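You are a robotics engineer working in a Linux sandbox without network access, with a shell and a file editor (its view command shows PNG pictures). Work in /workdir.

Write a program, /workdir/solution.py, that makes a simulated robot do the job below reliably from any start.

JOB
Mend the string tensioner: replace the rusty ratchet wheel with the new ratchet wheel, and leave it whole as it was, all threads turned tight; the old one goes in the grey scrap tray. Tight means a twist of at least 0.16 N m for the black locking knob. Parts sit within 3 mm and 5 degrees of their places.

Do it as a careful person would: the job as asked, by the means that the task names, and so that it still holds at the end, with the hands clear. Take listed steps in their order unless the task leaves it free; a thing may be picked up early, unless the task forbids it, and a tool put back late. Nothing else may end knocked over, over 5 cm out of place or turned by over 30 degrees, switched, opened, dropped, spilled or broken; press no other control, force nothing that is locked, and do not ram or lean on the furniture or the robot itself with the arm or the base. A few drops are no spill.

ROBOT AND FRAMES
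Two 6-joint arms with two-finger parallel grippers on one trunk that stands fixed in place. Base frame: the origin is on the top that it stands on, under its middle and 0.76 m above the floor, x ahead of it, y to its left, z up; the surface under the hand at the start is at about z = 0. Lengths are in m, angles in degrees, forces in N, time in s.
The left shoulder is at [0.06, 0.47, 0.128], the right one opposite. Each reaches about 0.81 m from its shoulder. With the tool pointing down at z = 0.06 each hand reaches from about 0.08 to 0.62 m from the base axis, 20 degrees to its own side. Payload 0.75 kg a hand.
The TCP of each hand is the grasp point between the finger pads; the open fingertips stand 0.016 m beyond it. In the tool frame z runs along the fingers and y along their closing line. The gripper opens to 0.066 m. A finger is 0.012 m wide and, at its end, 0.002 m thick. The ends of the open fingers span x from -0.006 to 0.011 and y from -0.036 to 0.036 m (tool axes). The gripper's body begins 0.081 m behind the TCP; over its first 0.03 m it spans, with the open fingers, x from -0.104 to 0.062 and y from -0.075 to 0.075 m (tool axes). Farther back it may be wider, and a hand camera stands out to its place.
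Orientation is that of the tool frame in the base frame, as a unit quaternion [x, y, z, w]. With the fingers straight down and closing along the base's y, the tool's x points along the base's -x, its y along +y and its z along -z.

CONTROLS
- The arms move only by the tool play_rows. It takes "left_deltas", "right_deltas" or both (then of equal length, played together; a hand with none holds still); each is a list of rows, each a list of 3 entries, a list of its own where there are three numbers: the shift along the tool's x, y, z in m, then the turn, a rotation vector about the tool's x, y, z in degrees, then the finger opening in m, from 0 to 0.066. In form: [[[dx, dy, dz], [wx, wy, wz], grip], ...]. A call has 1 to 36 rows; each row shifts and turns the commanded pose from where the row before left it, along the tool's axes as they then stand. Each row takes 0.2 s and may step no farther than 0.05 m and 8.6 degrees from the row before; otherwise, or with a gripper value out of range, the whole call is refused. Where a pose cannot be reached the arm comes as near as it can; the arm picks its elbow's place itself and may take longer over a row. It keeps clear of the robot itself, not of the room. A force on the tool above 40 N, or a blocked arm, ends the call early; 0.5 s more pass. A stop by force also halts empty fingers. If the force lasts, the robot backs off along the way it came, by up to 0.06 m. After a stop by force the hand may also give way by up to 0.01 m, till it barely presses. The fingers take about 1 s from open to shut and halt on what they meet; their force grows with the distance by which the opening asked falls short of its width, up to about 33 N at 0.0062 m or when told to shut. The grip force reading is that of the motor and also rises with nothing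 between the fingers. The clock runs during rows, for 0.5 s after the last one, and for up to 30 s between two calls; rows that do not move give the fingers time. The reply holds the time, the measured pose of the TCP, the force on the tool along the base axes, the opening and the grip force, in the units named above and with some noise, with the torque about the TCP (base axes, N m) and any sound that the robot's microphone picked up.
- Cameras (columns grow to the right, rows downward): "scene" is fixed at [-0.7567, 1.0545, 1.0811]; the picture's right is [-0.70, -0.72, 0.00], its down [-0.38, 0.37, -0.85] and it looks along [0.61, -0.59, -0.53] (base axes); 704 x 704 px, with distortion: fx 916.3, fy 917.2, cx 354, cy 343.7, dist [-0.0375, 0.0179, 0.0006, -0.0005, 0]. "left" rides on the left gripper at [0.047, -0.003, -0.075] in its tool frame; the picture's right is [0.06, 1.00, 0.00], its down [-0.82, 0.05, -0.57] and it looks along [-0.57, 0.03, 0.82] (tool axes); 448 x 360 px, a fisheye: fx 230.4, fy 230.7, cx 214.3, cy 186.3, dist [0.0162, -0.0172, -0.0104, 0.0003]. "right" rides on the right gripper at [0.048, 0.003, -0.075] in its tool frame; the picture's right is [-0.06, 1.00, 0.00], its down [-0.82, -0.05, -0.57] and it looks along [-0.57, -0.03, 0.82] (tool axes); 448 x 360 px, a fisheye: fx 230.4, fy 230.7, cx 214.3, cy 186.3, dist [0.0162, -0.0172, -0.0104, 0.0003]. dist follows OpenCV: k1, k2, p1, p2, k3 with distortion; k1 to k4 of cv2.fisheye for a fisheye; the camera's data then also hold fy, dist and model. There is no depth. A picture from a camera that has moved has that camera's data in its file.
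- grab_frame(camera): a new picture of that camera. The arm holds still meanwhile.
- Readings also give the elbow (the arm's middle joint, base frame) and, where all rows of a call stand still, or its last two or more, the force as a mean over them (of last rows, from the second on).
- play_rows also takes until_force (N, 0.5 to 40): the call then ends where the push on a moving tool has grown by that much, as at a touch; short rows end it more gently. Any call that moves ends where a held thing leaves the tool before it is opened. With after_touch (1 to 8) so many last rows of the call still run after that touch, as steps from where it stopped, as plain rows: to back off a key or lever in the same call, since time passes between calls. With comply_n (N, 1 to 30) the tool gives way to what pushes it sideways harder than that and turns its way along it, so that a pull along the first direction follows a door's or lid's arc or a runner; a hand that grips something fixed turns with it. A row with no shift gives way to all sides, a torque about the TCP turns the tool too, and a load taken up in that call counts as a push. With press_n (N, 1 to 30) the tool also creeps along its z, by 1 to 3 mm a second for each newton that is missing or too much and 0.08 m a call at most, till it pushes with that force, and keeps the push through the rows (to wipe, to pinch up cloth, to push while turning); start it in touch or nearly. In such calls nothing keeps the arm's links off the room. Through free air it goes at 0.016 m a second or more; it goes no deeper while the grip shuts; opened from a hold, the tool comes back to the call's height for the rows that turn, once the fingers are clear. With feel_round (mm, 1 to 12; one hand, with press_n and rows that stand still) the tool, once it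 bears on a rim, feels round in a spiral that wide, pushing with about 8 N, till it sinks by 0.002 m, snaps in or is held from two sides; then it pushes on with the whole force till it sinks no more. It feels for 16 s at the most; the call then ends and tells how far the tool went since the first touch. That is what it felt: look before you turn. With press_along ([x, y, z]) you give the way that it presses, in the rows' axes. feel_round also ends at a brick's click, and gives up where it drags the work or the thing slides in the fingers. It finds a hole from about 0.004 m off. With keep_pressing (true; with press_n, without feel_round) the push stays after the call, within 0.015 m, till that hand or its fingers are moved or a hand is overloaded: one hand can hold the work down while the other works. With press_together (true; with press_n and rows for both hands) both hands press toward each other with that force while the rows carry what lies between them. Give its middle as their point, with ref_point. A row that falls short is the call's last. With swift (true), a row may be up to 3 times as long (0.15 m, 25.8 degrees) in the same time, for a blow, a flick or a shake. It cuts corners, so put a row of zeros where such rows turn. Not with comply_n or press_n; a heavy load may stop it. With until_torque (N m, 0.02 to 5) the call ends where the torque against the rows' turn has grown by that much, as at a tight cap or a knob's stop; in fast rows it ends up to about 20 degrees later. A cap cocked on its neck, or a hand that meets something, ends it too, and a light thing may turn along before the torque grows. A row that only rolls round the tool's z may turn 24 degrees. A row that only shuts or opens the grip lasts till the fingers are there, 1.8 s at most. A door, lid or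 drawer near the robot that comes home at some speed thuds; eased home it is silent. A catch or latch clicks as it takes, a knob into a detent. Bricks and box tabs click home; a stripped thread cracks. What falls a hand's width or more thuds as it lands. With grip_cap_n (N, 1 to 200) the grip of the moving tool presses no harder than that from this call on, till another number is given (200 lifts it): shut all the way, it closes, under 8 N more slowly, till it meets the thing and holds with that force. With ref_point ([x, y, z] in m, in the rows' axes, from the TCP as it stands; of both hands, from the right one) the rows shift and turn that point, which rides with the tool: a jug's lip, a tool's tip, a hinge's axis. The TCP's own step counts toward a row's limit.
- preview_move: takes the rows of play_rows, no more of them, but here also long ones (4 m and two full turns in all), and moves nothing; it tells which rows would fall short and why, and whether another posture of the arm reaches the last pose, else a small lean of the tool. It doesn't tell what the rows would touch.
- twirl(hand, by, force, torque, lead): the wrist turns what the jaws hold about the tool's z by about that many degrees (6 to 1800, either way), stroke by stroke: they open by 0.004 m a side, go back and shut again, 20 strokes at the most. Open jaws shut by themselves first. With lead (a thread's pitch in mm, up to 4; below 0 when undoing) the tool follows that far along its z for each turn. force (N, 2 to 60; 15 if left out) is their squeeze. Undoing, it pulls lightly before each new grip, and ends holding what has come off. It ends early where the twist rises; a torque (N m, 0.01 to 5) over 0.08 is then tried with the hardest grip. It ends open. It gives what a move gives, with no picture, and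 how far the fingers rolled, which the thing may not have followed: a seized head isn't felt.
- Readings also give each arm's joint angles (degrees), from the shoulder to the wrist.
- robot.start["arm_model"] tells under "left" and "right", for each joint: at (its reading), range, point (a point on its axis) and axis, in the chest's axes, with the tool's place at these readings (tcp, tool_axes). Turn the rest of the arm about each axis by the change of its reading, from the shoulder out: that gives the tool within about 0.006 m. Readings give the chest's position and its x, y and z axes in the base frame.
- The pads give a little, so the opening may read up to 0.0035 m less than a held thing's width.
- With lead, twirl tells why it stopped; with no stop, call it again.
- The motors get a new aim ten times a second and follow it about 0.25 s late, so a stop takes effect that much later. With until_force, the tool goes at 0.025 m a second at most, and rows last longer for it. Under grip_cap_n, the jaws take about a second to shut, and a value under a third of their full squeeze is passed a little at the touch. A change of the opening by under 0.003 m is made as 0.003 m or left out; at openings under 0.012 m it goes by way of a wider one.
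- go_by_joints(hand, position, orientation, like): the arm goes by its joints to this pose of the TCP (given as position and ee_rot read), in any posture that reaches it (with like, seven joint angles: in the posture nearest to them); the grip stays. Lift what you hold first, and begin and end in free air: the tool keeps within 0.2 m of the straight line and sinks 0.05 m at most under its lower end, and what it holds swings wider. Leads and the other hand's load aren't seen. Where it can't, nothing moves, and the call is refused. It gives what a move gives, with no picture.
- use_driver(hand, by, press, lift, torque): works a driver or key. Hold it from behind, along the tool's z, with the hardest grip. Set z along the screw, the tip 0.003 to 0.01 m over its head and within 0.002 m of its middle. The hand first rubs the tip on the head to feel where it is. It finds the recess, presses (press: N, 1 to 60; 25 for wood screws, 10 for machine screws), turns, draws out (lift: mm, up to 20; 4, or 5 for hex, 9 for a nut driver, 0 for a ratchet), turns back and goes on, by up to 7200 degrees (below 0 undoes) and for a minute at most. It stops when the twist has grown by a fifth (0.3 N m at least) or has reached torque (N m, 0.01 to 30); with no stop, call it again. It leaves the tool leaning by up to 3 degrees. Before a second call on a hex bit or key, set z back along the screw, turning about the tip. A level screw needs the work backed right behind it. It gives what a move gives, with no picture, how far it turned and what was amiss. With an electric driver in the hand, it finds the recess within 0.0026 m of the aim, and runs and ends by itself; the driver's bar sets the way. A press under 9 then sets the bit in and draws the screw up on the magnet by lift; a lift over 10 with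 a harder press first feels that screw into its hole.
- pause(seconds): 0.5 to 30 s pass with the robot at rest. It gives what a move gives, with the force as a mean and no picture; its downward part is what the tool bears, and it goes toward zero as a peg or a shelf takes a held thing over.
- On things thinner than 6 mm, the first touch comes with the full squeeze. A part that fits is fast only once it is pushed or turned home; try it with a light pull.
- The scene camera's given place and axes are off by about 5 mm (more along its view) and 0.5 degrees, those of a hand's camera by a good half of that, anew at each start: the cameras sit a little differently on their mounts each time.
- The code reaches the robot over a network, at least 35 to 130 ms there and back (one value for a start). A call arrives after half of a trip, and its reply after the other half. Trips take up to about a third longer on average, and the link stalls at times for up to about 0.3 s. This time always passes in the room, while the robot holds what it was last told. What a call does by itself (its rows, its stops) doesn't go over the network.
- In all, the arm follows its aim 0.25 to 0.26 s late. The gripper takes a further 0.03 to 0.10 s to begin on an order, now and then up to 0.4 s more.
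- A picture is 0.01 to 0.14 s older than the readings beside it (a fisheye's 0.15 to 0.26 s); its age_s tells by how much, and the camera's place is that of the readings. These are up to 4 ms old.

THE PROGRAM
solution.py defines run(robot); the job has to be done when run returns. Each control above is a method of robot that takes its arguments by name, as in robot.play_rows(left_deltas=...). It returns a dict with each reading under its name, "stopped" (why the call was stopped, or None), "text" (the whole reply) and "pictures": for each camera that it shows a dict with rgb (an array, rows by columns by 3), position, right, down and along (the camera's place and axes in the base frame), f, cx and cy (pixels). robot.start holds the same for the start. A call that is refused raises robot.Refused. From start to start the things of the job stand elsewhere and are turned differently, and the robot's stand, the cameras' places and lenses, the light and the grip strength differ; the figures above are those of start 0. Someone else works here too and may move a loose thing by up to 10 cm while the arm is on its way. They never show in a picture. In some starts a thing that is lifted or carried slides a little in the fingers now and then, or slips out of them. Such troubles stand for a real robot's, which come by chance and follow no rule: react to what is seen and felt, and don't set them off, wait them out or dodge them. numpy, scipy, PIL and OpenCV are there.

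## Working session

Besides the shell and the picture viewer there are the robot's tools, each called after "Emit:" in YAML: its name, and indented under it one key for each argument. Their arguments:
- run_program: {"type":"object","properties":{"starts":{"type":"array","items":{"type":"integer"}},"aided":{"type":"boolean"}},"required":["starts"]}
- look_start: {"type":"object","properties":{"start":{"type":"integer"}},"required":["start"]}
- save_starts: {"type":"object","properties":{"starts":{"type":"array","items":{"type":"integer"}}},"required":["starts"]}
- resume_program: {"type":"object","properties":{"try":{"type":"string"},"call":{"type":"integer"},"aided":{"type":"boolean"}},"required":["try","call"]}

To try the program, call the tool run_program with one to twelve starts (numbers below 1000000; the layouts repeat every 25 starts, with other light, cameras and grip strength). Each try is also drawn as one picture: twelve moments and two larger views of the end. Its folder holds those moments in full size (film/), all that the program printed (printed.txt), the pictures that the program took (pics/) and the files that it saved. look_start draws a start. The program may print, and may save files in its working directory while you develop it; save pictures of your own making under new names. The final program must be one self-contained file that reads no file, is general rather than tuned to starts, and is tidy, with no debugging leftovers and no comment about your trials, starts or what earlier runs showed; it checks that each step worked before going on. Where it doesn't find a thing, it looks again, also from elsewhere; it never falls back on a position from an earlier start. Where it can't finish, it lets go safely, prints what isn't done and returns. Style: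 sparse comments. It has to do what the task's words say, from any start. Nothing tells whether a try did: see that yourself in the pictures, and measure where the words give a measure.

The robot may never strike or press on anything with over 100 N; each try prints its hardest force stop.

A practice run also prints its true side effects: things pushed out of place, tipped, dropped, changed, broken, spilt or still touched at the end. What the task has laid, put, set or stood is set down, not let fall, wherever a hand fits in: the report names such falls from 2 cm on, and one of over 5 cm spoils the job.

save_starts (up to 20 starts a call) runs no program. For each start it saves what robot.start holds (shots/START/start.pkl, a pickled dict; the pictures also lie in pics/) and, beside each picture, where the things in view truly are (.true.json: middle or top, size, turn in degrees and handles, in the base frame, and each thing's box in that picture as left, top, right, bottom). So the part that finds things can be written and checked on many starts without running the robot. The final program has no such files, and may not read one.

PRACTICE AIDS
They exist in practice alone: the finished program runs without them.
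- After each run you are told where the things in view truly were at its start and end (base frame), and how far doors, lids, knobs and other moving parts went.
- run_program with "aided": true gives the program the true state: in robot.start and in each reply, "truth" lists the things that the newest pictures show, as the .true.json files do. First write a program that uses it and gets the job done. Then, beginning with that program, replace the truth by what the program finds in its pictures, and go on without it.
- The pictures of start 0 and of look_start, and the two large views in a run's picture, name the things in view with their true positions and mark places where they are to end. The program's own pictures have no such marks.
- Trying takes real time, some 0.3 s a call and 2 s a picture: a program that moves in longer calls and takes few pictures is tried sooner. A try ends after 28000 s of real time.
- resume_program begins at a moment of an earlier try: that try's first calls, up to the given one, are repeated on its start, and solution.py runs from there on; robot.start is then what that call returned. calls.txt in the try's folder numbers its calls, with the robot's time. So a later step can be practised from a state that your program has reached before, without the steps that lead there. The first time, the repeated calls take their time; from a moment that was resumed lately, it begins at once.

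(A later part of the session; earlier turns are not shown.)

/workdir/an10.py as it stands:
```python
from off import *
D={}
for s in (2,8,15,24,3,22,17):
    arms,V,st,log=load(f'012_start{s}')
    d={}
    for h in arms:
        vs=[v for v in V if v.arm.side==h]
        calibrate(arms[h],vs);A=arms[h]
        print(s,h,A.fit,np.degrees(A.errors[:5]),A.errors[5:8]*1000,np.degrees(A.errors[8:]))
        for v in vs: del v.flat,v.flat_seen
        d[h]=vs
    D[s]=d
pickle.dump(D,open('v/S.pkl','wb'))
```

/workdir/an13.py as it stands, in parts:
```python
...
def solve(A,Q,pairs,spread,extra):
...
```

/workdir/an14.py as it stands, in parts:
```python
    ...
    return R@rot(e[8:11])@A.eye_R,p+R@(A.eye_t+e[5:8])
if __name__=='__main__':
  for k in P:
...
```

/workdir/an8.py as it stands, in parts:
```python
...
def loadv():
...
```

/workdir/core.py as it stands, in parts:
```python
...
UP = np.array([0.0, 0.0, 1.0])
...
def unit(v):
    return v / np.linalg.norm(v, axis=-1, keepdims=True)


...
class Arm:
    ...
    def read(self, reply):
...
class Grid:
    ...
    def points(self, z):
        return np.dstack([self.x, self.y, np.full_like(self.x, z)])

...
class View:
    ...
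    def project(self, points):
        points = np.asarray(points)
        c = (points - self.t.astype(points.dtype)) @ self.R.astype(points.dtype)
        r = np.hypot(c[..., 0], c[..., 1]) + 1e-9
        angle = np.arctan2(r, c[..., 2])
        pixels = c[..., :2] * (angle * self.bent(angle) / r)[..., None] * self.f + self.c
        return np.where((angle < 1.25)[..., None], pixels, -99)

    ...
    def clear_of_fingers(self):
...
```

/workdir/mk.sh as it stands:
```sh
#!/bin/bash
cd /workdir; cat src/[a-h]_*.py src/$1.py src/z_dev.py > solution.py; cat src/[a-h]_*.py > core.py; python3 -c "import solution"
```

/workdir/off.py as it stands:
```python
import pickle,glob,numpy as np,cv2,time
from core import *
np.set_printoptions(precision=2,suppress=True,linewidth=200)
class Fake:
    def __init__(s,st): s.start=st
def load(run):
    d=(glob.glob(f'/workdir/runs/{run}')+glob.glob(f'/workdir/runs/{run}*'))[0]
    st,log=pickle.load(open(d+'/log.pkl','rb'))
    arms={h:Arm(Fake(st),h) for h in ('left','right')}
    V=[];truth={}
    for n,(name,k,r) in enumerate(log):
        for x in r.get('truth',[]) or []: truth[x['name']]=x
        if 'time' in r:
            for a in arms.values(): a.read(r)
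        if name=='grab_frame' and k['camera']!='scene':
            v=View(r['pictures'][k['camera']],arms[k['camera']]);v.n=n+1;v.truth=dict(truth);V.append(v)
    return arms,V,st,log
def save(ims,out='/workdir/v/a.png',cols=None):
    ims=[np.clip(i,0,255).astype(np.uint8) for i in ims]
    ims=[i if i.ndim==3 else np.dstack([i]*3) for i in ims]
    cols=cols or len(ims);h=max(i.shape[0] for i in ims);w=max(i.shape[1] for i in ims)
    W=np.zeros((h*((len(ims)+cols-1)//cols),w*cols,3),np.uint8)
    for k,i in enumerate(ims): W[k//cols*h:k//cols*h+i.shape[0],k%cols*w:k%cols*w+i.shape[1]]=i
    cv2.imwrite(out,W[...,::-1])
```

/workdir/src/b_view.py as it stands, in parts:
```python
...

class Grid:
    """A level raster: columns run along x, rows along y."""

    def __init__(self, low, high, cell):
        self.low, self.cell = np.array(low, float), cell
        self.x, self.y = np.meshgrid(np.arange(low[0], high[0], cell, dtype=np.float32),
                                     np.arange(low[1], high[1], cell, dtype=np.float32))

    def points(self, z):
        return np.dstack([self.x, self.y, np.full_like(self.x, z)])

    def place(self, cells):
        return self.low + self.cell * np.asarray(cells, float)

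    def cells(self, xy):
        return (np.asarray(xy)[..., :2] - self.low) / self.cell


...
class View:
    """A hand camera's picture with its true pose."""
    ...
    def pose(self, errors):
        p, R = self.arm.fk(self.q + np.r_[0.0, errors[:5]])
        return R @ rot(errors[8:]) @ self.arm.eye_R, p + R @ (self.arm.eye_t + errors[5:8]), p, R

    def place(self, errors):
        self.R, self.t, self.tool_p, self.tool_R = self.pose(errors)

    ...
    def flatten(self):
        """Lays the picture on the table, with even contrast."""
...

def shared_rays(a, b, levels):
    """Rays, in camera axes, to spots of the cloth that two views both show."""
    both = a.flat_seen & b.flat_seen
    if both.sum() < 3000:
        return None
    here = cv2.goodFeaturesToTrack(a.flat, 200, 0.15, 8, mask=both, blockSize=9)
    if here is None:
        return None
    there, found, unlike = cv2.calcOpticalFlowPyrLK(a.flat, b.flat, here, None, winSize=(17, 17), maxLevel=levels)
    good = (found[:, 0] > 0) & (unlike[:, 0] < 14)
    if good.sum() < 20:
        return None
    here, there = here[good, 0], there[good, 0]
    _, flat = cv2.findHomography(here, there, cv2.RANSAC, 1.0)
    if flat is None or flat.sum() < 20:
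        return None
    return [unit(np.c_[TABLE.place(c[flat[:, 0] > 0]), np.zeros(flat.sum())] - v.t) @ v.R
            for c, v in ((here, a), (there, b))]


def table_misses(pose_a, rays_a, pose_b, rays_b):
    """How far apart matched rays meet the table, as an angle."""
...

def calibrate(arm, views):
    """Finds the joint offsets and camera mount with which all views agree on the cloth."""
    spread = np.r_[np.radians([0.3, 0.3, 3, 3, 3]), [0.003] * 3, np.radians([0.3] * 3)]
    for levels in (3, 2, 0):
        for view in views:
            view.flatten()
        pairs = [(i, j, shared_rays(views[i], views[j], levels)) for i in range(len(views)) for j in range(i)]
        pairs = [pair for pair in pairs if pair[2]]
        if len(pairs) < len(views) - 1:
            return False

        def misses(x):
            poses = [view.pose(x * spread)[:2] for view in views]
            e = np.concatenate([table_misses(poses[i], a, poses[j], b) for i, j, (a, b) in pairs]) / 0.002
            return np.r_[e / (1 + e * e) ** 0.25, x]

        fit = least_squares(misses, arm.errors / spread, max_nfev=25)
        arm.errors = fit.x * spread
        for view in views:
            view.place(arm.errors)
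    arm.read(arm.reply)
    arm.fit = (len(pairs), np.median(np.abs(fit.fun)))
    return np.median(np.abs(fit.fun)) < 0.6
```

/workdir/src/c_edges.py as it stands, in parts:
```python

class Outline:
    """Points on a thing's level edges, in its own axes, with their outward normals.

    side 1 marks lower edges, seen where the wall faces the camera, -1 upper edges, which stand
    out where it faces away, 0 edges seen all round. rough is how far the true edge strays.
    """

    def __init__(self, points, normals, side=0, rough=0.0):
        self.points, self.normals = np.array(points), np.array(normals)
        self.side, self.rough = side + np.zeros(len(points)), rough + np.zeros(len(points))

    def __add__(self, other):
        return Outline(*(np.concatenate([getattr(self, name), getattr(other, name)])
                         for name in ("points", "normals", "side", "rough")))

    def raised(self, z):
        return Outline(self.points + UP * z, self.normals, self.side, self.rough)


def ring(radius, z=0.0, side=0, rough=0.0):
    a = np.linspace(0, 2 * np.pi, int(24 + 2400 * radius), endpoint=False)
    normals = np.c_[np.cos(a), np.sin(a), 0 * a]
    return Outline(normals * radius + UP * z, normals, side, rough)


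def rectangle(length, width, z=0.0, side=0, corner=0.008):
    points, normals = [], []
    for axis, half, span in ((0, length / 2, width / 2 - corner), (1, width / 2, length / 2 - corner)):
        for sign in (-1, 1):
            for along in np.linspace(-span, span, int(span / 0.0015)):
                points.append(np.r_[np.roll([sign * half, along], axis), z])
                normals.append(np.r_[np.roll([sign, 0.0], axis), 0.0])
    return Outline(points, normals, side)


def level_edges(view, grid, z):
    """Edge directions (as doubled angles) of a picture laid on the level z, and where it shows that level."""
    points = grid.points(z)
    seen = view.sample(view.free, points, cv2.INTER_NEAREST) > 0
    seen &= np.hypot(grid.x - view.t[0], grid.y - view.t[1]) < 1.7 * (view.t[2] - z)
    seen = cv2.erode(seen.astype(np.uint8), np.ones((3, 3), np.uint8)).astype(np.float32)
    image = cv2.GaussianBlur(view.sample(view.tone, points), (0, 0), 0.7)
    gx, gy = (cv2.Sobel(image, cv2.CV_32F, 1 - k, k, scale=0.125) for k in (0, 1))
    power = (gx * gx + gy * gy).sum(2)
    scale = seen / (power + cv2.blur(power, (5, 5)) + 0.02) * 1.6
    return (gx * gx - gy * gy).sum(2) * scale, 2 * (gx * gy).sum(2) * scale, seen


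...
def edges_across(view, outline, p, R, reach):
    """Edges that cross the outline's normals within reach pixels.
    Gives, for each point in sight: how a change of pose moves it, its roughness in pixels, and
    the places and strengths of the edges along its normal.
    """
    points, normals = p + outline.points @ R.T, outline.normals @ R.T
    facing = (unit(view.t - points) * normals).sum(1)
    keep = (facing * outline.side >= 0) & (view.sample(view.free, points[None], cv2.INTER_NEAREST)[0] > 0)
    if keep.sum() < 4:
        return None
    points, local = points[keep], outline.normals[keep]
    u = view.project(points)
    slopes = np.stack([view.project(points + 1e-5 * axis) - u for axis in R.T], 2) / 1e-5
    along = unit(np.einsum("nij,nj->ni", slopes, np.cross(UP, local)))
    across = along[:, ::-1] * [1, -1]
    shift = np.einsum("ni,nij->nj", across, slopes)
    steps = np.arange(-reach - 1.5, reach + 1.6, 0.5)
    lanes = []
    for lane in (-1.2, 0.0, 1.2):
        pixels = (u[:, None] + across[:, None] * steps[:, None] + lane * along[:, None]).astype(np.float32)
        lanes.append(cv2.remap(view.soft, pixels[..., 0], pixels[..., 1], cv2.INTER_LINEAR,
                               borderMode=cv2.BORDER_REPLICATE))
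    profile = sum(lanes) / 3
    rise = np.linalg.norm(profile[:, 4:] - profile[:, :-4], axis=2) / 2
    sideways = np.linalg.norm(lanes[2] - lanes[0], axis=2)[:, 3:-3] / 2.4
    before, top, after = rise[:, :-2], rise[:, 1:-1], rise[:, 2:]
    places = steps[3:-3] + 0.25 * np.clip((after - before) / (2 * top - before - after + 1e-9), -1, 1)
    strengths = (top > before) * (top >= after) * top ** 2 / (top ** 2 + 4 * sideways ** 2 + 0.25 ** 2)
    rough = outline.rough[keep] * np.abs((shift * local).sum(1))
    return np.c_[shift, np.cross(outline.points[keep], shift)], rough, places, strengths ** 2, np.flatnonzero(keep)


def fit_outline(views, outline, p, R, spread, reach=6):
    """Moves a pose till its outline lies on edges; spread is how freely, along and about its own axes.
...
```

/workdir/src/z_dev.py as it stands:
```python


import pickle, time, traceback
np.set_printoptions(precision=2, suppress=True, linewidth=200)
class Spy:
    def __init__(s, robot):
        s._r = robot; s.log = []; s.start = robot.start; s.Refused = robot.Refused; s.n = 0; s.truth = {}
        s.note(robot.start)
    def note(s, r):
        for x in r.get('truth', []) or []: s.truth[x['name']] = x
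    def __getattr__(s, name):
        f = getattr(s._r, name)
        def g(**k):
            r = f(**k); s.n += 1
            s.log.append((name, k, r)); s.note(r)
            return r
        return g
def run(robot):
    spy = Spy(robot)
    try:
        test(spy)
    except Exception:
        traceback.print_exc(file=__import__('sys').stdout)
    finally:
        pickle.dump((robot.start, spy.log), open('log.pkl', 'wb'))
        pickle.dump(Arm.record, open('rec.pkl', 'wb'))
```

View /workdir/v/a.png

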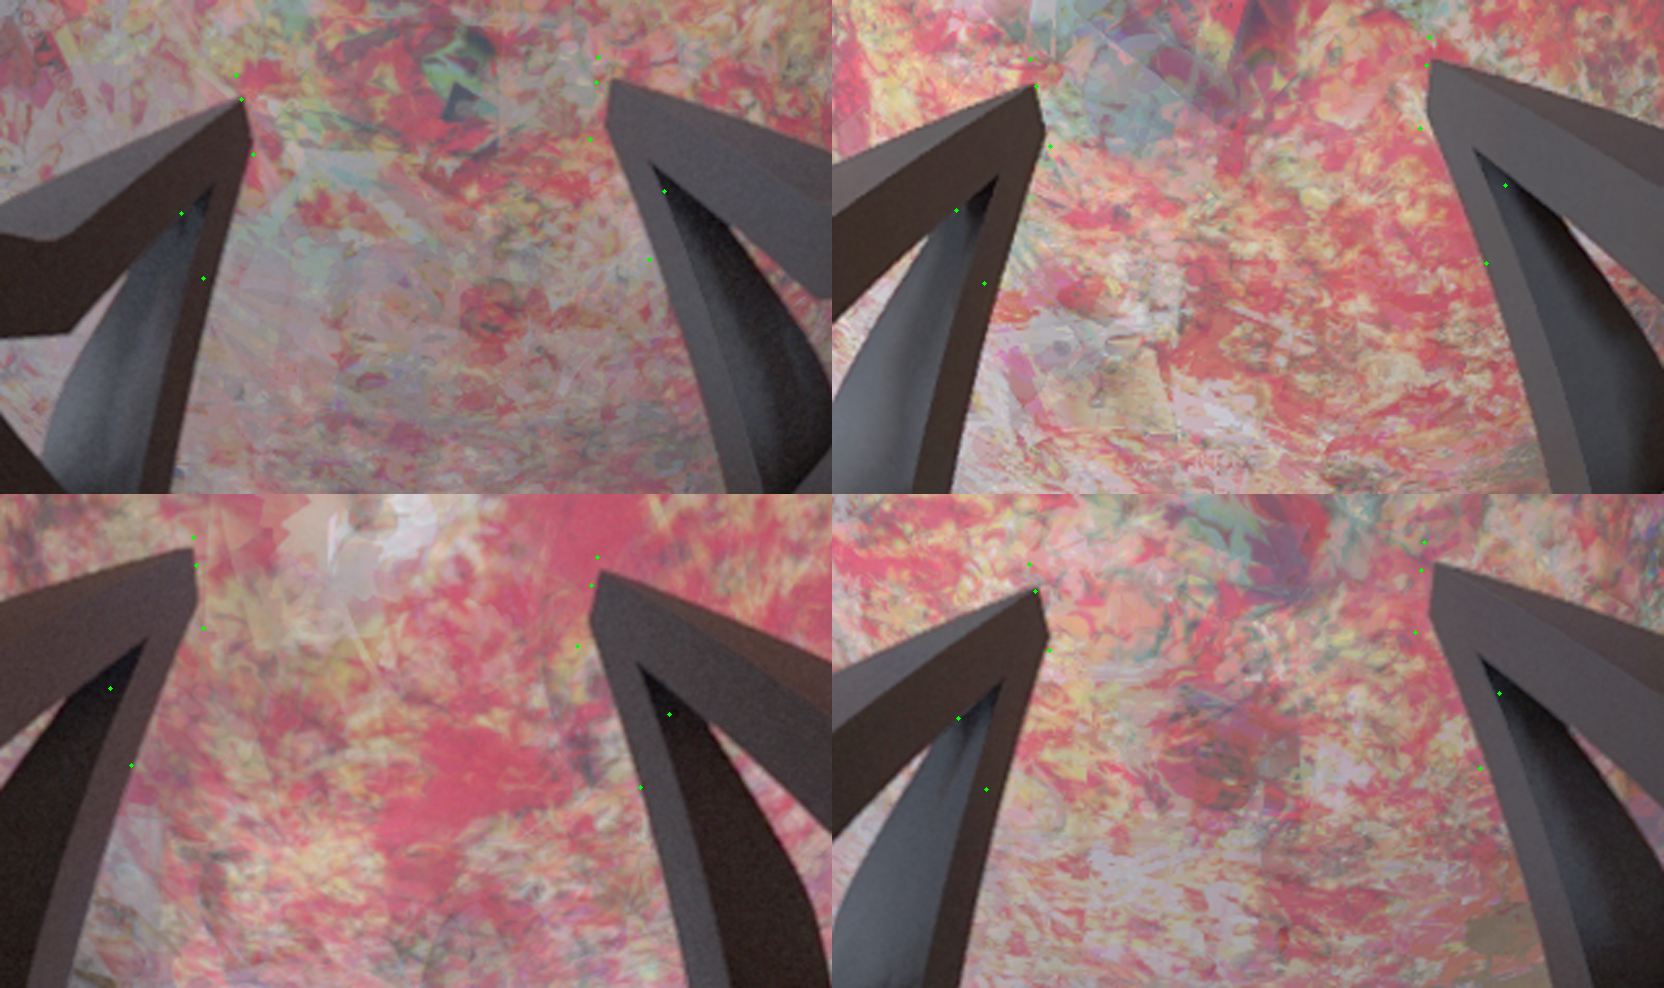

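```bash
cd /workdir && python3 - <<'E'
s=open('src/c_edges.py').read()
a=s.index('class Outline');b=s.index('def level_edges')
s=s[:a]+'''class Outline:
    """Points on a thing's edges, in its own axes, with the way each edge runs (anticlockwise round the thing).

    side 1 marks lower edges, seen where the wall faces the camera, -1 upper edges, which stand
    out where it faces away, 0 edges seen all round. rough is how far the true edge strays.
    """

    def __init__(self, points, ways, side=0, rough=0.0):
        self.points, self.ways = np.array(points), np.array(ways)
        self.normals = np.cross(self.ways, UP)
        self.side, self.rough = side + np.zeros(len(points)), rough + np.zeros(len(points))

    def __add__(self, other):
        return Outline(*(np.concatenate([getattr(self, name), getattr(other, name)])
                         for name in ("points", "ways", "side", "rough")))

    def raised(self, z):
        return Outline(self.points + UP * z, self.ways, self.side, self.rough)


def ring(radius, z=0.0, side=0, rough=0.0):
    a = np.linspace(0, 2 * np.pi, int(24 + 2400 * radius), endpoint=False)
    return Outline(np.c_[radius * np.cos(a), radius * np.sin(a), z + 0 * a], np.c_[-np.sin(a), np.cos(a), 0 * a],
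                   side, rough)


def line(a, b, side=0, gap=0.003):
    a, b = np.array(a), np.array(b)
    n = int(np.linalg.norm(b - a) / gap) + 1
    return Outline(np.linspace(a, b, n + 2)[1:-1], [unit(b - a)] * n, side)


def rectangle(length, width, z=0.0, side=0, corner=0.008):
    x, y = length / 2, width / 2
    edges = [line([s * x, s * (corner - y), z], [s * x, s * (y - corner), z], side)
             + line([s * (x - corner), s * y, z], [s * (corner - x), s * y, z], side) for s in (1, -1)]
    return edges[0] + edges[1]


'''+s[b:]
s=s.replace('''    points, local = points[keep], outline.normals[keep]
''','''    points = points[keep]
''').replace('np.cross(UP, local)','outline.ways[keep]').replace('(shift * local)','(shift * outline.normals[keep])')
open('src/c_edges.py','w').write(s)
E
./mk.sh t7; cat > an16.py <<'E'
from off import *
import copy
D=pickle.load(open('v/S.pkl','rb'));E=pickle.load(open('v/D.pkl','rb'))
def med(V):
    v=copy.copy(V[0]);v.tone=np.median([w.tone for w in V],0).astype(np.float32);v.soft=cv2.GaussianBlur(v.tone,(0,0),.6);v.free=np.ones_like(v.free);v.width=np.mean([w.width for w in V]);return v
def fingers(w,g):
    o=None
    for s in(-1,1):
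        h=w/2+g[5]
        A=np.array([g[0],s*h,.016]);B=np.array([g[1],s*h,.016]);C=np.array([g[2],s*h,-.024]);Dd=np.array([g[3],s*(h+g[4]),-.014]);A2=A+[0,s*g[6],0]
        f=line(A+(B-A)*.1,B+(A-B)*.1,gap=.0007)+line(B+(C-B)*.05,C,gap=.0015)+line(A2+(Dd-A2)*.08,Dd,gap=.0012)
        o=f if o is None else o+f
    return o
if __name__=='__main__':
  sets=[[med(V)] for d in D.values() for V in d.values()]
  V=E['010'];W=E['009'];K=E['008']
  sets.append([med([v for v in V[:42] if v.width>.065]),med(V[6:10]),med([v for v in V if .046<v.width<.048]),med([v for v in K if .032<v.width<.034])])
  g=np.array([.006,-.004,-.0085,.007,.014,0,.0005]);T=1e-6
  sh=[np.zeros(3) for _ in sets]
  for it in range(5):
    rows=[];rhs=[]
    for k,vs in enumerate(sets):
        v=vs[0]
        if it<2:
            p,_,q,_=fit_outline([v],fingers(v.width,g),v.tool_p+v.tool_R@sh[k],v.tool_R,[.003]*3+[T]*3,reach=10);sh[k]=v.tool_R.T@(p-v.tool_p)
        for v in vs:
            o=fingers(v.width,g);J,_,pl,st,idx=edges_across(v,o,v.tool_p+v.tool_R@sh[k],v.tool_R,6 if it<3 else 3)
            j=st.argmax(1);off=pl[np.arange(len(j)),j];w=st.max(1)/np.sqrt(1+(off/(2 if it<3 else .5))**2)/.3
            G=np.stack([((fingers(v.width,g+1e-7*e).points-o.points)[idx]/1e-7*J[:,:3]).sum(1) for e in np.eye(7)],1)
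            M=np.zeros((len(j),7+3*len(sets)));M[:,:7]=G;M[:,7+3*k:10+3*k]=J[:,:3]
            rows.append(M*w[:,None]);rhs.append(off*w)
        M=np.zeros((3,7+3*len(sets)));M[:,7+3*k:10+3*k]=np.diag(1/np.array([.0007,.0007,.002]));rows.append(M);rhs.append(-M[:,7+3*k:10+3*k]@sh[k])
    M=np.vstack(rows);r=np.concatenate(rhs);x=np.linalg.lstsq(M,r,rcond=None)[0]
    g+=x[:7];sh=[s+x[7+3*k:10+3*k] for k,s in enumerate(sh)]
    print(g*1000,np.median(np.abs(r))*.3)
  for vs,s in zip(sets,sh):
    v=vs[0];print(v.arm.side,s*1000,'mount',(v.arm.errors[5:8]-s)*1000,np.degrees(v.arm.errors[8:]))
E
python3 an16.py
```

```text
[ 8.32 -3.53 -9.89 15.74 -4.1   1.21 -2.48] 0.3083466870994681
[  9.85  -3.77 -10.39  15.72  -3.73   1.46  -4.78] 0.27516961439804416
[ 11.03  -3.95 -10.57  14.93  -2.29   1.58  -6.89] 0.2729133061816491
[ 11.8   -3.93 -10.58  13.95  -0.83   1.56  -7.96] 0.1531995328624928
[ 12.23  -3.94 -10.59  12.86   0.95   1.56  -8.75] 0.13381491422020148
left [1.43 0.29 2.86] mount [-5.59  1.08 -0.72] [-0.14 -0.01  0.05]
right [-0.23  0.03  4.07] mount [-0.22 -1.22 -4.93] [0.2  0.01 0.03]
left [ 0.25 -0.6   5.02] mount [-1.36  0.43 -2.55] [-0.03 -0.34 -0.01]
right [-0.2   1.63  1.14] mount [ 3.26 -4.53 -8.86] [0.37 0.37 0.03]
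left [-0.28  0.28  5.41] mount [ 4.87  1.58 -5.94] [ 0.06 -0.04 -0.  ]
right [0.19 1.42 4.89] mount [-2.98  0.72 -3.29] [ 0.34 -0.05 -0.02]
left [ 0.47 -0.79  4.94] mount [ 1.21  0.26 -6.  ] [0.29 0.06 0.03]
right [-0.53  1.51  2.25] mount [-0.06 -1.69 -1.27] [-0.09 -0.   -0.02]
left [-1.36 -0.36  6.1 ] mount [ 3.26  0.79 -7.37] [-0.2   0.04 -0.02]
right [0.57 0.97 3.56] mount [-1.34 -0.07 -1.4 ] [-0.09 -0.29 -0.  ]
left [0.85 0.72 4.81] mount [ 0.39 -2.3  -5.95] [-0.13 -0.3  -0.  ]
right [-0.34 -0.06  3.4 ] mount [ 0.66  2.41 -4.38] [ 0.21  0.27 -0.03]
left [0.35 1.04 2.55] mount [-1.93 -0.93 -0.18] [-0.23  0.2   0.01]
right [-1.13  0.44  2.6 ] mount [-2.63  1.41 -1.82] [ 0.36  0.22 -0.01]
right [-0.05  0.45  3.35] mount [ 0.05 -0.45 -3.35] [0. 0. 0.]
```

```bash
cd /workdir && python3 - <<'E'
s=open('an16.py').read()
s=s.replace("g=np.array([.006,-.004,-.0085,.007,.014,0,.0005])","g=np.array([.008,-.004,-.0105,.013,.012,0.0003,.0007])")
s=s.replace("    M=np.vstack(rows);","    M=np.zeros((3,7+3*len(sets)));M[0,3]=M[1,5]=M[2,6]=1e7;rows.append(M);rhs.append(np.zeros(3))\n    M=np.vstack(rows);")
s=s.replace("  sets.append([med(","  if 0: sets.append([med(")
s+='''
  ims=[]
  for vs,s in list(zip(sets,sh))[2:6:3]:
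    v=vs[0];im=cv2.resize((v.tone*14)[110:260,60:380],None,fx=4,fy=4,interpolation=cv2.INTER_CUBIC)
    for u in v.project(v.tool_p+(fingers(v.width,g).points+s)@v.tool_R.T): cv2.circle(im,tuple(((u-[60,110]+.5)*4).astype(int).tolist()),1,(0,255,0),-1)
    ims.append(im)
  save(ims,cols=1)
'''
open('an16.py','w').write(s)
E
python3 an16.py
```

```text
[ 7.64 -2.59 -9.36 13.   15.35  0.3   0.7 ] 0.41401988258789085
[ 7.69 -2.47 -9.21 13.   16.25  0.3   0.7 ] 0.17722215630907706
[ 7.68 -2.48 -9.23 13.   16.23  0.3   0.7 ] 0.17825989249419236
[ 7.73 -2.43 -9.18 13.   16.36  0.3   0.7 ] 0.1654785700147683
[ 7.76 -2.4  -9.15 13.   16.43  0.3   0.7 ] 0.16141054213575629
left [ 1.66  0.19 -0.38] mount [-5.82  1.17  2.52] [-0.14 -0.01  0.05]
right [0.15 0.04 0.58] mount [-0.61 -1.23 -1.45] [0.2  0.01 0.03]
left [ 0.6  -0.7   1.57] mount [-1.7   0.54  0.91] [-0.03 -0.34 -0.01]
right [ 0.24  1.6  -2.7 ] mount [ 2.82 -4.5  -5.02] [0.37 0.37 0.03]
left [0.11 0.2  1.37] mount [ 4.49  1.66 -1.91] [ 0.06 -0.04 -0.  ]
right [0.73 1.53 1.96] mount [-3.52  0.61 -0.36] [ 0.34 -0.05 -0.02]
left [ 0.83 -0.92  1.23] mount [ 0.85  0.38 -2.28] [0.29 0.06 0.03]
right [-0.07  1.63 -0.8 ] mount [-0.51 -1.81  1.78] [-0.09 -0.   -0.02]
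left [-1.08 -0.47  2.06] mount [ 2.98  0.9  -3.33] [-0.2   0.04 -0.02]
right [0.97 1.04 0.29] mount [-1.74 -0.14  1.86] [-0.09 -0.29 -0.  ]
left [1.19 0.58 1.16] mount [ 0.05 -2.16 -2.29] [-0.13 -0.3  -0.  ]
right [0.21 0.11 0.2 ] mount [ 0.11  2.24 -1.17] [ 0.21  0.27 -0.03]
left [ 0.67  0.96 -0.8 ] mount [-2.24 -0.84  3.17] [-0.23  0.2   0.01]
right [-0.71  0.62  0.07] mount [-3.05  1.24  0.7 ] [ 0.36  0.22 -0.01]
```

View /workdir/v/a.png

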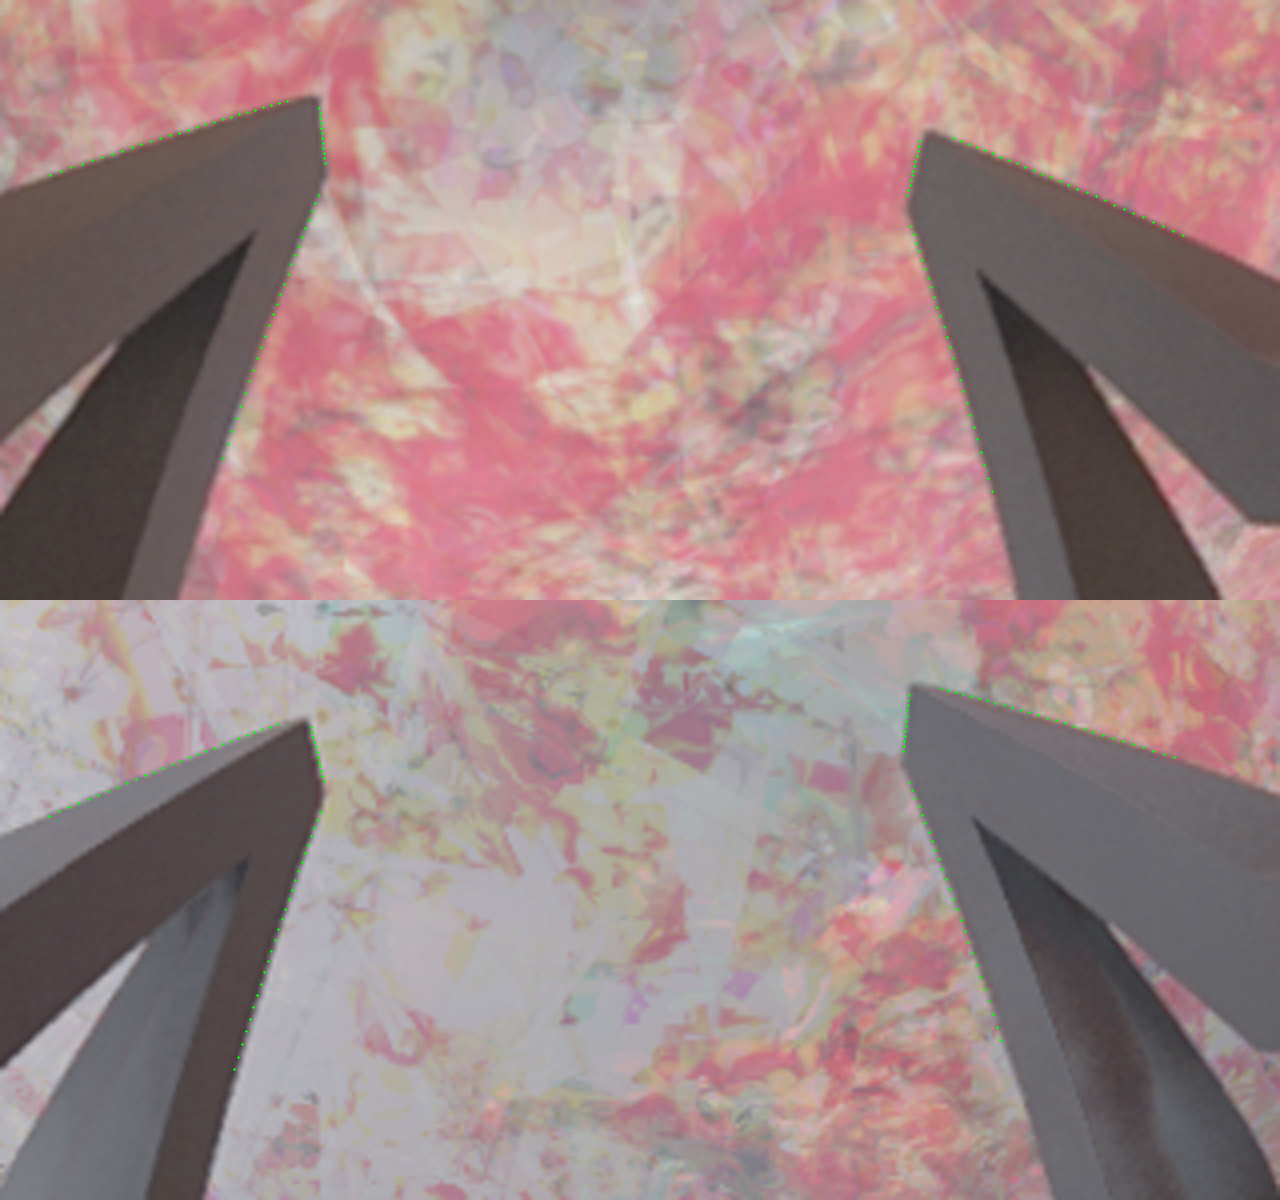

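```bash
cd /workdir && cat > src/a_arm.py <<'E'
"""Mend the string tensioner: swap the rusty ratchet wheel for the new one."""
import copy

import cv2
import numpy as np
from scipy.optimize import least_squares
from scipy.spatial.transform import Rotation

UP = np.array([0.0, 0.0, 1.0])
LEVEL = np.eye(3)
OPEN = 0.066
TIPS = np.array([0.003, 0.0, 0.016])  # between the fingertips, in tool axes
JOINTS = [0, 1, 3, 4, 5, 6]


class Trouble(Exception):
    pass


def rot(vector):
    return Rotation.from_rotvec(vector).as_matrix()


def rotvec(matrix):
    return Rotation.from_matrix(matrix).as_rotvec()


def unit(v):
    return v / np.linalg.norm(v, axis=-1, keepdims=True)


def wrap(angle, period=2 * np.pi):
    return (angle + period / 2) % period - period / 2


def at(xy, z):
    return np.array([xy[0], xy[1], z])


def toward(yaw):
    return np.array([np.cos(yaw), np.sin(yaw)])


def apart(a, b):
    return np.linalg.norm(np.asarray(a)[..., :2] - np.asarray(b)[..., :2], axis=-1)


def pointing_down(yaw):
    """The tool pointing down, its camera looking toward yaw and its fingers closing across it."""
    return rot(UP * yaw) @ np.diag([-1.0, 1.0, -1.0])


def turn_onto(a, b):
    axis = np.cross(a, b)
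    return rot(axis * np.arctan2(np.linalg.norm(axis), a @ b) / (np.linalg.norm(axis) + 1e-12))


def given_pose(picture):
    axes = np.array([picture["right"], picture["down"], picture["along"]]).T
    return rot(rotvec(axes)), np.array(picture["position"], float)


class Arm:
    """One arm, driven in true poses: its joint offsets and joint friction are taken into account."""

    def __init__(self, robot, side):
        self.robot, self.side = robot, side
        model = robot.start["arm_model"][side]
        chest = np.array(robot.start["chest position"])
        self.q0 = np.radians(model["at"])[JOINTS]
        self.limits = np.radians(model["range"])[JOINTS]
        self.points = np.array(model["point"])[JOINTS] + chest
        self.axes = unit(np.array(model["axis"])[JOINTS])
        self.p0 = np.array(model["tcp"]) + chest
        self.R0 = rot(rotvec(np.array(model["tool_axes"]).T))
        self.foot = at(self.points[0], 0.0)
        R, t = given_pose(robot.start["pictures"][side])
        self.eye_R, self.eye_t = self.R0.T @ R, self.R0.T @ (t - self.p0)
        # Offsets of five joints, the foot's lean and rise, the camera mount's shift and turn.
        self.errors = np.zeros(14)
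        self.grip = OPEN
        self.read(robot.start)
        self.command = self.q.copy()

    def fk(self, q, jacobian=False):
        R, t, axes, points = np.eye(3), np.zeros(3), [], []
        for axis, point, r in zip(self.axes, self.points, rot(self.axes * (q - self.q0)[:, None])):
            axes.append(R @ axis)
            points.append(R @ point + t)
            t = t + R @ (point - r @ point)
            R = R @ r
        p = R @ self.p0 + t
        if not jacobian:
            return p, R @ self.R0
        axes = np.array(axes)
        return p, R @ self.R0, np.vstack([np.cross(axes, p - np.array(points)).T, axes.T])

    def ik(self, p, R, q):
        q = q.copy()
        for _ in range(60):
            now_p, now_R, J = self.fk(q, True)
            miss = np.r_[p - now_p, rotvec(R @ now_R.T)]
            if np.abs(miss).max() < 1e-6:
                return q
            step = np.linalg.solve(J.T @ J + 1e-6 * np.eye(6), J.T @ miss)
            q += step * min(1.0, 0.25 / np.abs(step).max())
        raise Trouble(f"the {self.side} arm cannot reach {np.round(p, 3)}")

    def true_pose(self, q, errors):
        p, R = self.fk(q + np.r_[0.0, errors[:5]])
        lean = rot(np.r_[errors[5:7], 0.0])
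        return self.foot + UP * errors[7] + lean @ (p - self.foot), lean @ R

    def joints_for(self, p, R, near):
        offsets, lean = np.r_[0.0, self.errors[:5]], rot(np.r_[self.errors[5:7], 0.0])
        p = self.foot + lean.T @ (p - self.foot - UP * self.errors[7])
        return self.ik(p, lean.T @ R, near + offsets) - offsets

    def read(self, reply):
        self.reply = reply
        q = np.radians(reply[self.side + "_joint angles"])[JOINTS]
        p, _, J = self.fk(q, True)
        miss = np.array(reply[self.side + "_position"]) - p
        self.q = q + np.linalg.solve(J[:3].T @ J[:3] + 0.02 * np.eye(6), J[:3].T @ miss)
        self.p, self.R = self.true_pose(self.q, self.errors)
        self.width = reply[self.side + "_gripper_width"]
        self.force = np.array(reply.get(self.side + "_mean force", reply[self.side + "_wrist_force"]))
        return reply

    def heading(self, xy):
        return np.arctan2(xy[1] - self.foot[1], xy[0] - self.foot[0])

    def upright(self, xy, turn=0.0):
        return pointing_down(self.heading(xy) + turn)

    def lag(self, q, way):
        """Where each joint comes to rest beside its command after moving the given way."""
        load = 0.49 * np.sin(q[1] + 0.2) + 0.3 * np.sin(q[1] + q[2])
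        ahead = np.radians([-0.18, -0.45 + 1.2 * load, 0.15, -0.2, -0.35, -0.1])
        back = np.radians([0.1, 0.55 + 3.3 * load, 0.9, 0.15, 0.25, 0.1])
        return np.where(way > 0, ahead, back)

    def play(self, commands, **options):
        rows = []
        p, R = self.fk(self.command)
        for command in commands:
            to_p, to_R = self.fk(command)
            shift, turn = R.T @ (to_p - p), np.degrees(rotvec(R.T @ to_R))
            n = int(max(np.linalg.norm(shift) / 0.049, np.linalg.norm(turn) / 8.5)) + 1
            part = rot(np.radians(turn) / n)
            for _ in range(n):
                rows.append([(shift / n).tolist(), (turn / n).tolist(), self.grip])
                shift = part.T @ shift
            p, R = to_p, to_R
        self.command = commands[-1].copy()
        return self.send(rows, **options)

    def send(self, rows, **options):
        for i in range(0, len(rows), 36):
            reply = self.read(self.robot.play_rows(**{self.side + "_deltas": rows[i:i + 36]}, **options))
            if reply["stopped"]:
                self.command = self.q.copy()
                return reply["stopped"]
        return None

    def follow(self, poses, step=0.03, rest=2, **options):
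        """Goes through true poses in straight lines; returns why it was stopped, if it was."""
        p, R, q = self.p, self.R, self.q
        anchor, way = q.copy(), np.zeros(6)
        command, commands = self.command.copy(), []
        for to_p, to_R in poses:
            turn = rotvec(R.T @ to_R)
            n = int(max(np.linalg.norm(to_p - p) / step, np.linalg.norm(turn) / np.radians(6.5))) + 1
            for k in np.arange(1, n + 1) / n:
                q = self.joints_for(p + k * (to_p - p), R @ rot(k * turn), q)
                moves = np.abs(q - anchor) > np.radians([0.015, 0.05, 0.03, 0.03, 0.03, 0.1])
                way, anchor = np.where(moves, np.sign(q - anchor), way), np.where(moves, q, anchor)
                command = np.where(moves, q - self.lag(q, way), command)
                commands.append(command)
            p, R = to_p, to_R
        return self.play(commands + [command] * rest, **options)

    def go(self, p, R, **options):
        return self.follow([(np.asarray(p, float), R)], **options)

    def roll(self, angle, pace=24.0, **options):
        """Turns the last joint alone; above 0 is clockwise seen from above."""
        n = int(abs(np.degrees(angle)) / pace) + 1
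        self.command[5] += angle * np.sign(self.axes[5] @ self.R0[:, 2])
        rows = [[[0, 0, 0], [0, 0, np.degrees(angle) / n], self.grip]] * n + [[[0, 0, 0], [0, 0, 0], self.grip]]
        return self.send(rows, **options)

    def sync(self):
        """Makes the robot's commanded pose a known one."""
        p, R = self.fk(self.command)
        self.read(self.robot.go_by_joints(hand=self.side, position=p.tolist(),
                                          orientation=Rotation.from_matrix(R).as_quat().tolist()))

    def set_grip(self, width, rest=2, **options):
        self.grip = float(np.clip(width, 0.0, OPEN))
        return self.play([self.command] * (1 + rest), **options)

    def look(self):
        return View(self.robot.grab_frame(camera=self.side)["pictures"][self.side], self)
E
python3 - <<'E'
s=open('src/b_view.py').read()
s=s[s.index('class Grid'):]
i=s.index('def shared_rays')
cal=s[i:];s='\n\n'+s[:i].rstrip()+'\n'
s=s.replace('''        p, R = self.arm.fk(self.q + np.r_[0.0, errors[:5]])
        return R @ rot(errors[8:]) @ self.arm.eye_R, p + R @ (self.arm.eye_t + errors[5:8]), p, R''','''        p, R = self.arm.true_pose(self.q, errors)
        return R @ rot(errors[11:]) @ self.arm.eye_R, p + R @ (self.arm.eye_t + errors[8:11]), p, R''')
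open('src/b_view.py','w').write(s)
cal=cal[:cal.index('def calibrate')]+'''def fingertips_seen(views):
    """Where the fingertips lie in the camera's axes, from views that were all taken with open fingers."""
    view = copy.copy(views[0])
    view.soft = np.median([other.soft for other in views], 0).astype(np.float32)
    view.free = np.ones_like(view.free)
    half = np.mean([other.width for other in views]) / 2 + 0.0002
    fingers = [line([0.0071, s * half, 0.016], [-0.001, s * half, 0.016], gap=0.0007)
               + line([-0.0023, s * half, 0.014], [-0.0088, s * half, -0.024], gap=0.0015)
               + line([0.0086, s * (half + 0.002), 0.0136], [0.0134, s * (half + 0.0164), -0.014], gap=0.0012)
               for s in (-1, 1)]
    shifts = [[x, y, 0.0] for x in (-0.003, 0.003) for y in (-0.003, 0.003)]
    fits = [fit_outline([view], fingers[0] + fingers[1], view.tool_p + view.tool_R @ shift, view.tool_R,
                        [0.004] * 3 + [0] * 3, reach=12) for shift in shifts]
    p, R, borne, _ = max(fits, key=lambda fit: fit[2])
    return (p + R @ TIPS - view.t) @ view.R if borne > 0.6 else None


def calibrate(arm, views):
    """Finds the arm's errors with which all views agree on the cloth and show the fingers where they are."""
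    spread = np.r_[np.radians([0.6, 0.6, 3, 3, 3, 0.5, 0.5]), 0.002, [0.003] * 3, np.radians([0.3] * 3)]
    tips = fingertips_seen(views)
    for levels in (3, 2, 0):
        for view in views:
            view.flatten()
        pairs = [(i, j, shared_rays(views[i], views[j], levels)) for i in range(len(views)) for j in range(i)]
        pairs = [pair for pair in pairs if pair[2]]
        if len(pairs) < len(views) - 1:
            return False

        def misses(x):
            poses = [view.pose(x * spread) for view in views]
            e = np.concatenate([table_misses(poses[i][:2], a, poses[j][:2], b) for i, j, (a, b) in pairs]) / 0.002
            R, t, tool_p, tool_R = poses[0]
            off = [] if tips is None else ((tool_p + tool_R @ TIPS - t) @ R - tips) / 0.00005
            return np.r_[e / (1 + e * e) ** 0.25, off, 4 * x]

        fit = least_squares(misses, arm.errors / spread, max_nfev=25)
        arm.errors = fit.x * spread
        for view in views:
            view.place(arm.errors)
    arm.read(arm.reply)
    arm.fit = (len(pairs), np.median(np.abs(fit.fun)), tips is not None)
    return np.median(np.abs(fit.fun)) < 0.6
'''
open('src/d_calibrate.py','w').write('\n\n'+cal)
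s=open('src/z_dev.py').read().replace("        pickle.dump(Arm.record, open('rec.pkl', 'wb'))\n","")
open('src/z_dev.py','w').write(s)
s=open('an10.py').read().replace("np.degrees(A.errors[:5]),A.errors[5:8]*1000,np.degrees(A.errors[8:])","np.degrees(A.errors[:7]),A.errors[7:11]*1000,np.degrees(A.errors[11:])")
open('an10.py','w').write(s)
E
./mk.sh t7; python3 an10.py; python3 an11.py | grep -v base
```

```text
2 left (27, np.float64(0.3496725333898916), True) [-0.25  0.17  2.68  0.95 -5.92 -0.46  0.46] [ 0.14 -4.77  0.96  2.8 ] [-0.25  0.08  0.05]
2 right (35, np.float64(0.2363025310559335), True) [ 0.27 -0.34 -2.4  -0.8   1.84 -0.13 -0.17] [-0.08 -0.31 -1.31 -1.01] [ 0.17 -0.02  0.04]
8 left (27, np.float64(0.22971431040787907), True) [-0.11 -0.17 -1.74  1.4   1.13  0.04  0.25] [-0.55 -1.12  0.27  1.28] [ 0.03 -0.34  0.04]
8 right (36, np.float64(0.18662654051101088), True) [ 0.58  0.41 -2.02 -0.45  0.25 -0.16 -0.82] [ 1.31  3.38 -4.49 -4.57] [ 0.08  0.24 -0.01]
15 left (27, np.float64(0.20647374121125753), True) [ 0.39 -0.24 -3.56 -0.72 -1.73  0.14 -0.28] [-1.19  4.58  1.8  -1.57] [ 0.06 -0.03 -0.02]
15 right (35, np.float64(0.20674031454576744), True) [ 0.06 -0.29 -2.82 -0.48 -0.3  -0.45 -0.14] [-0.69 -2.92  0.84 -0.06] [ 0.13 -0.04 -0.07]
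24 left (28, np.float64(0.22999534065738672), True) [ 0.08 -0.52 -3.79 -0.32 -2.19  0.24  0.22] [-0.46  1.6   0.06 -1.88] [0.39 0.06 0.09]
24 right (36, np.float64(0.229831572223025), True) [ 0.02  0.17  0.59 -0.43 -2.5  -0.18 -0.19] [ 0.97 -0.21 -1.37  2.21] [-0.27 -0.09 -0.11]
3 left (27, np.float64(0.27442191626142887), True) [-0.51 -0.38 -0.52  4.03  1.59  0.25  0.64] [-0.84  3.03  0.85 -2.78] [-0.13 -0.16 -0.01]
3 right (36, np.float64(0.19209575702064402), True) [-0.23  0.35  1.35  1.95  0.79 -0.1  -0.04] [ 0.49 -0.96  0.27  2.11] [-0.18 -0.26 -0.07]
22 left (28, np.float64(0.18944384788375784), True) [ 0.14 -0.14  0.12 -0.16  1.7  -0.18 -0.  ] [-1.09  0.82 -1.89 -1.94] [-0.18 -0.22 -0.05]
22 right (36, np.float64(0.22237858433590146), True) [ 0.27  0.13  1.09 -1.05 -1.26  0.08 -0.25] [-0.3   0.31  2.23 -0.83] [ 0.19  0.25 -0.03]
17 left (28, np.float64(0.24701677644969097), True) [ 0.46  0.01 -2.34  0.13 -1.24  0.18 -0.26] [ 0.71 -1.69 -0.22  3.49] [-0.26  0.2  -0.07]
17 right (36, np.float64(0.2659837994576224), True) [ 0.23 -0.21 -6.75  2.43  0.93 -0.68 -0.37] [-1.18 -2.54  1.07  1.3 ] [ 0.18 -0.02  0.  ]
2 [(array([208., -25.]), 0.52), (array([ 50., -42.]), 0.24)] [208.58 -25.24 132.33] 0.63 [200. -21. 120.]
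   per view [[0.0, 0.0], [-0.4, -0.5], [-0.0, -0.3], [0.1, 0.5], [0.6, 0.2], [0.0, -0.5]]
   waist -1.16 radial -0.0014
8 [(array([200., -85.]), 0.59), (array([335., 149.]), 0.21)] [199.81 -85.48 132.94] 0.72 [198. -83. 120.]
   per view [[0.0, 0.0], [-0.3, -0.2], [-0.1, 0.1], [0.1, 0.1], [0.0, -0.0], [-0.0, 0.0]]
   waist -0.36 radial -0.0017
15 [(array([192.,  40.]), 0.49), (array([ 50., -40.]), 0.21)] [191.96  39.02 132.95] 0.76 [183.  42. 120.]
   per view [[0.0, 0.0], [-0.5, -0.5], [0.2, -0.3], [0.2, 0.1], [0.0, -0.2], [-0.1, 0.3]]
   waist -1.02 radial -0.0007
24 [(array([ 169., -109.]), 0.5), (array([277., 109.]), 0.19)] [ 169.25 -109.08  132.09] 0.75 [ 169. -111.  120.]
   per view [[0.0, 0.0], [0.3, -0.1], [-0.0, -0.0], [0.2, -0.3], [-0.3, -0.1], [-0.0, 0.2]]
   waist 0.05 radial 0.0019
3 [(array([164.,  25.]), 0.52), (array([167.,  10.]), 0.19)] [163.98  24.66 132.64] 0.77 [178.  22. 120.]
   per view [[0.0, 0.0], [-0.2, -0.5], [-0.0, -0.5], [0.2, -0.0], [0.1, 0.2], [-0.1, -0.1]]
   waist 1.62 radial -0.0005
22 [(array([148., -66.]), 0.49), (array([ 51., -41.]), 0.2)] [148.18 -66.7  132.18] 0.67 [148. -68. 120.]
   per view [[0.0, 0.0], [-0.1, -0.3], [0.0, 0.0], [0.4, 0.4], [0.3, 0.3], [-0.2, -0.6]]
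   waist 0.01 radial 0.0013
17 [(array([ 311., -120.]), 0.59), (array([ 52., -44.]), 0.26)] [ 311.2  -120.03  132.75] 0.65 [ 306. -106.  120.]
   per view [[0.3, 0.1], [0.0, 0.0], [-0.4, 0.1], [0.2, 0.6], [0.8, 0.2], [-0.0, -0.2]]
   waist -1.62 radial -0.0085
```

```bash
cd /workdir && python3 - <<'E'
s=open('an8.py').read()
s=s[:s.index("if __name__")].replace("'010'):","'010','011'):")+'''if __name__=='__main__':
    D=loadv()
    V=D['005'][:7]+[D['010'][i] for i in (3,18,26,37,41)]+D['011'][3:]
    A=V[0].arm
    for v in V: v.arm=A
    print(calibrate(A,V),A.fit,np.degrees(A.errors[:7]),A.errors[7:11]*1000,np.degrees(A.errors[11:]))
    e=A.errors;print(repr(e.round(5).tolist()))
    V=D['010'][42:];V=[v for v in V if v.arm.side=='left'];L=V[0].arm
    print(calibrate(L,V),L.fit,np.degrees(L.errors[:7]),L.errors[7:11]*1000,np.degrees(L.errors[11:]))
    for V in D.values():
        for v in V:
            v.place(e if v.arm.side=='right' else L.errors); v.flat=v.flat_seen=None; v.free=v.clear_of_fingers()
    pickle.dump(D,open('v/D.pkl','wb'))
    for r in ('005','008','009'): print(r,[(i,int(v.tool_p[2]*1000),round(v.width*1000)) for i,v in enumerate(D[r])])
'''
open('an8.py','w').write(s)
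E
python3 an8.py
```

```text
True (98, np.float64(0.23584598498892126), True) [ 0.04  0.18 -0.64 -2.34  1.71 -0.11 -0.28] [-0.07  3.21  1.04 -2.83] [-0.02 -0.04 -0.02]
[0.00066, 0.00306, -0.01114, -0.04076, 0.0298, -0.00193, -0.00483, -7e-05, 0.00321, 0.00104, -0.00283, -0.0004, -0.00078, -0.0004]
True (44, np.float64(0.23327668182910535), True) [ 0.13  0.02 -0.55  0.47 -0.33 -0.14  0.01] [-0.65 -1.05  0.3   3.57] [ 0.15  0.16 -0.07]
005 [(0, 240, 66), (1, 158, 66), (2, 200, 66), (3, 236, 66), (4, 199, 66), (5, 207, 66), (6, 177, 66), (7, 159, 66), (8, 137, 66), (9, 133, 66), (10, 138, 66), (11, 139, 51), (12, 140, 51), (13, 141, 50), (14, 142, 51)]
008 [(0, 135, 46), (1, 136, 33), (2, 135, 33), (3, 139, 33), (4, 139, 33), (5, 140, 33), (6, 143, 33), (7, 145, 33), (8, 143, 33), (9, 147, 33), (10, 181, 33), (11, 200, 33)]
009 [(0, 27, 33), (1, 72, 66), (2, 137, 66), (3, 110, 66), (4, 109, 50), (5, 141, 50), (6, 126, 50), (7, 125, 50), (8, 127, 50), (9, 127, 50), (10, 125, 50), (11, 127, 50), (12, 129, 50), (13, 128, 50), (14, 126, 50), (15, 127, 50), (16, 128, 50), (17, 128, 50), (18, 130, 50), (19, 127, 50)]
```

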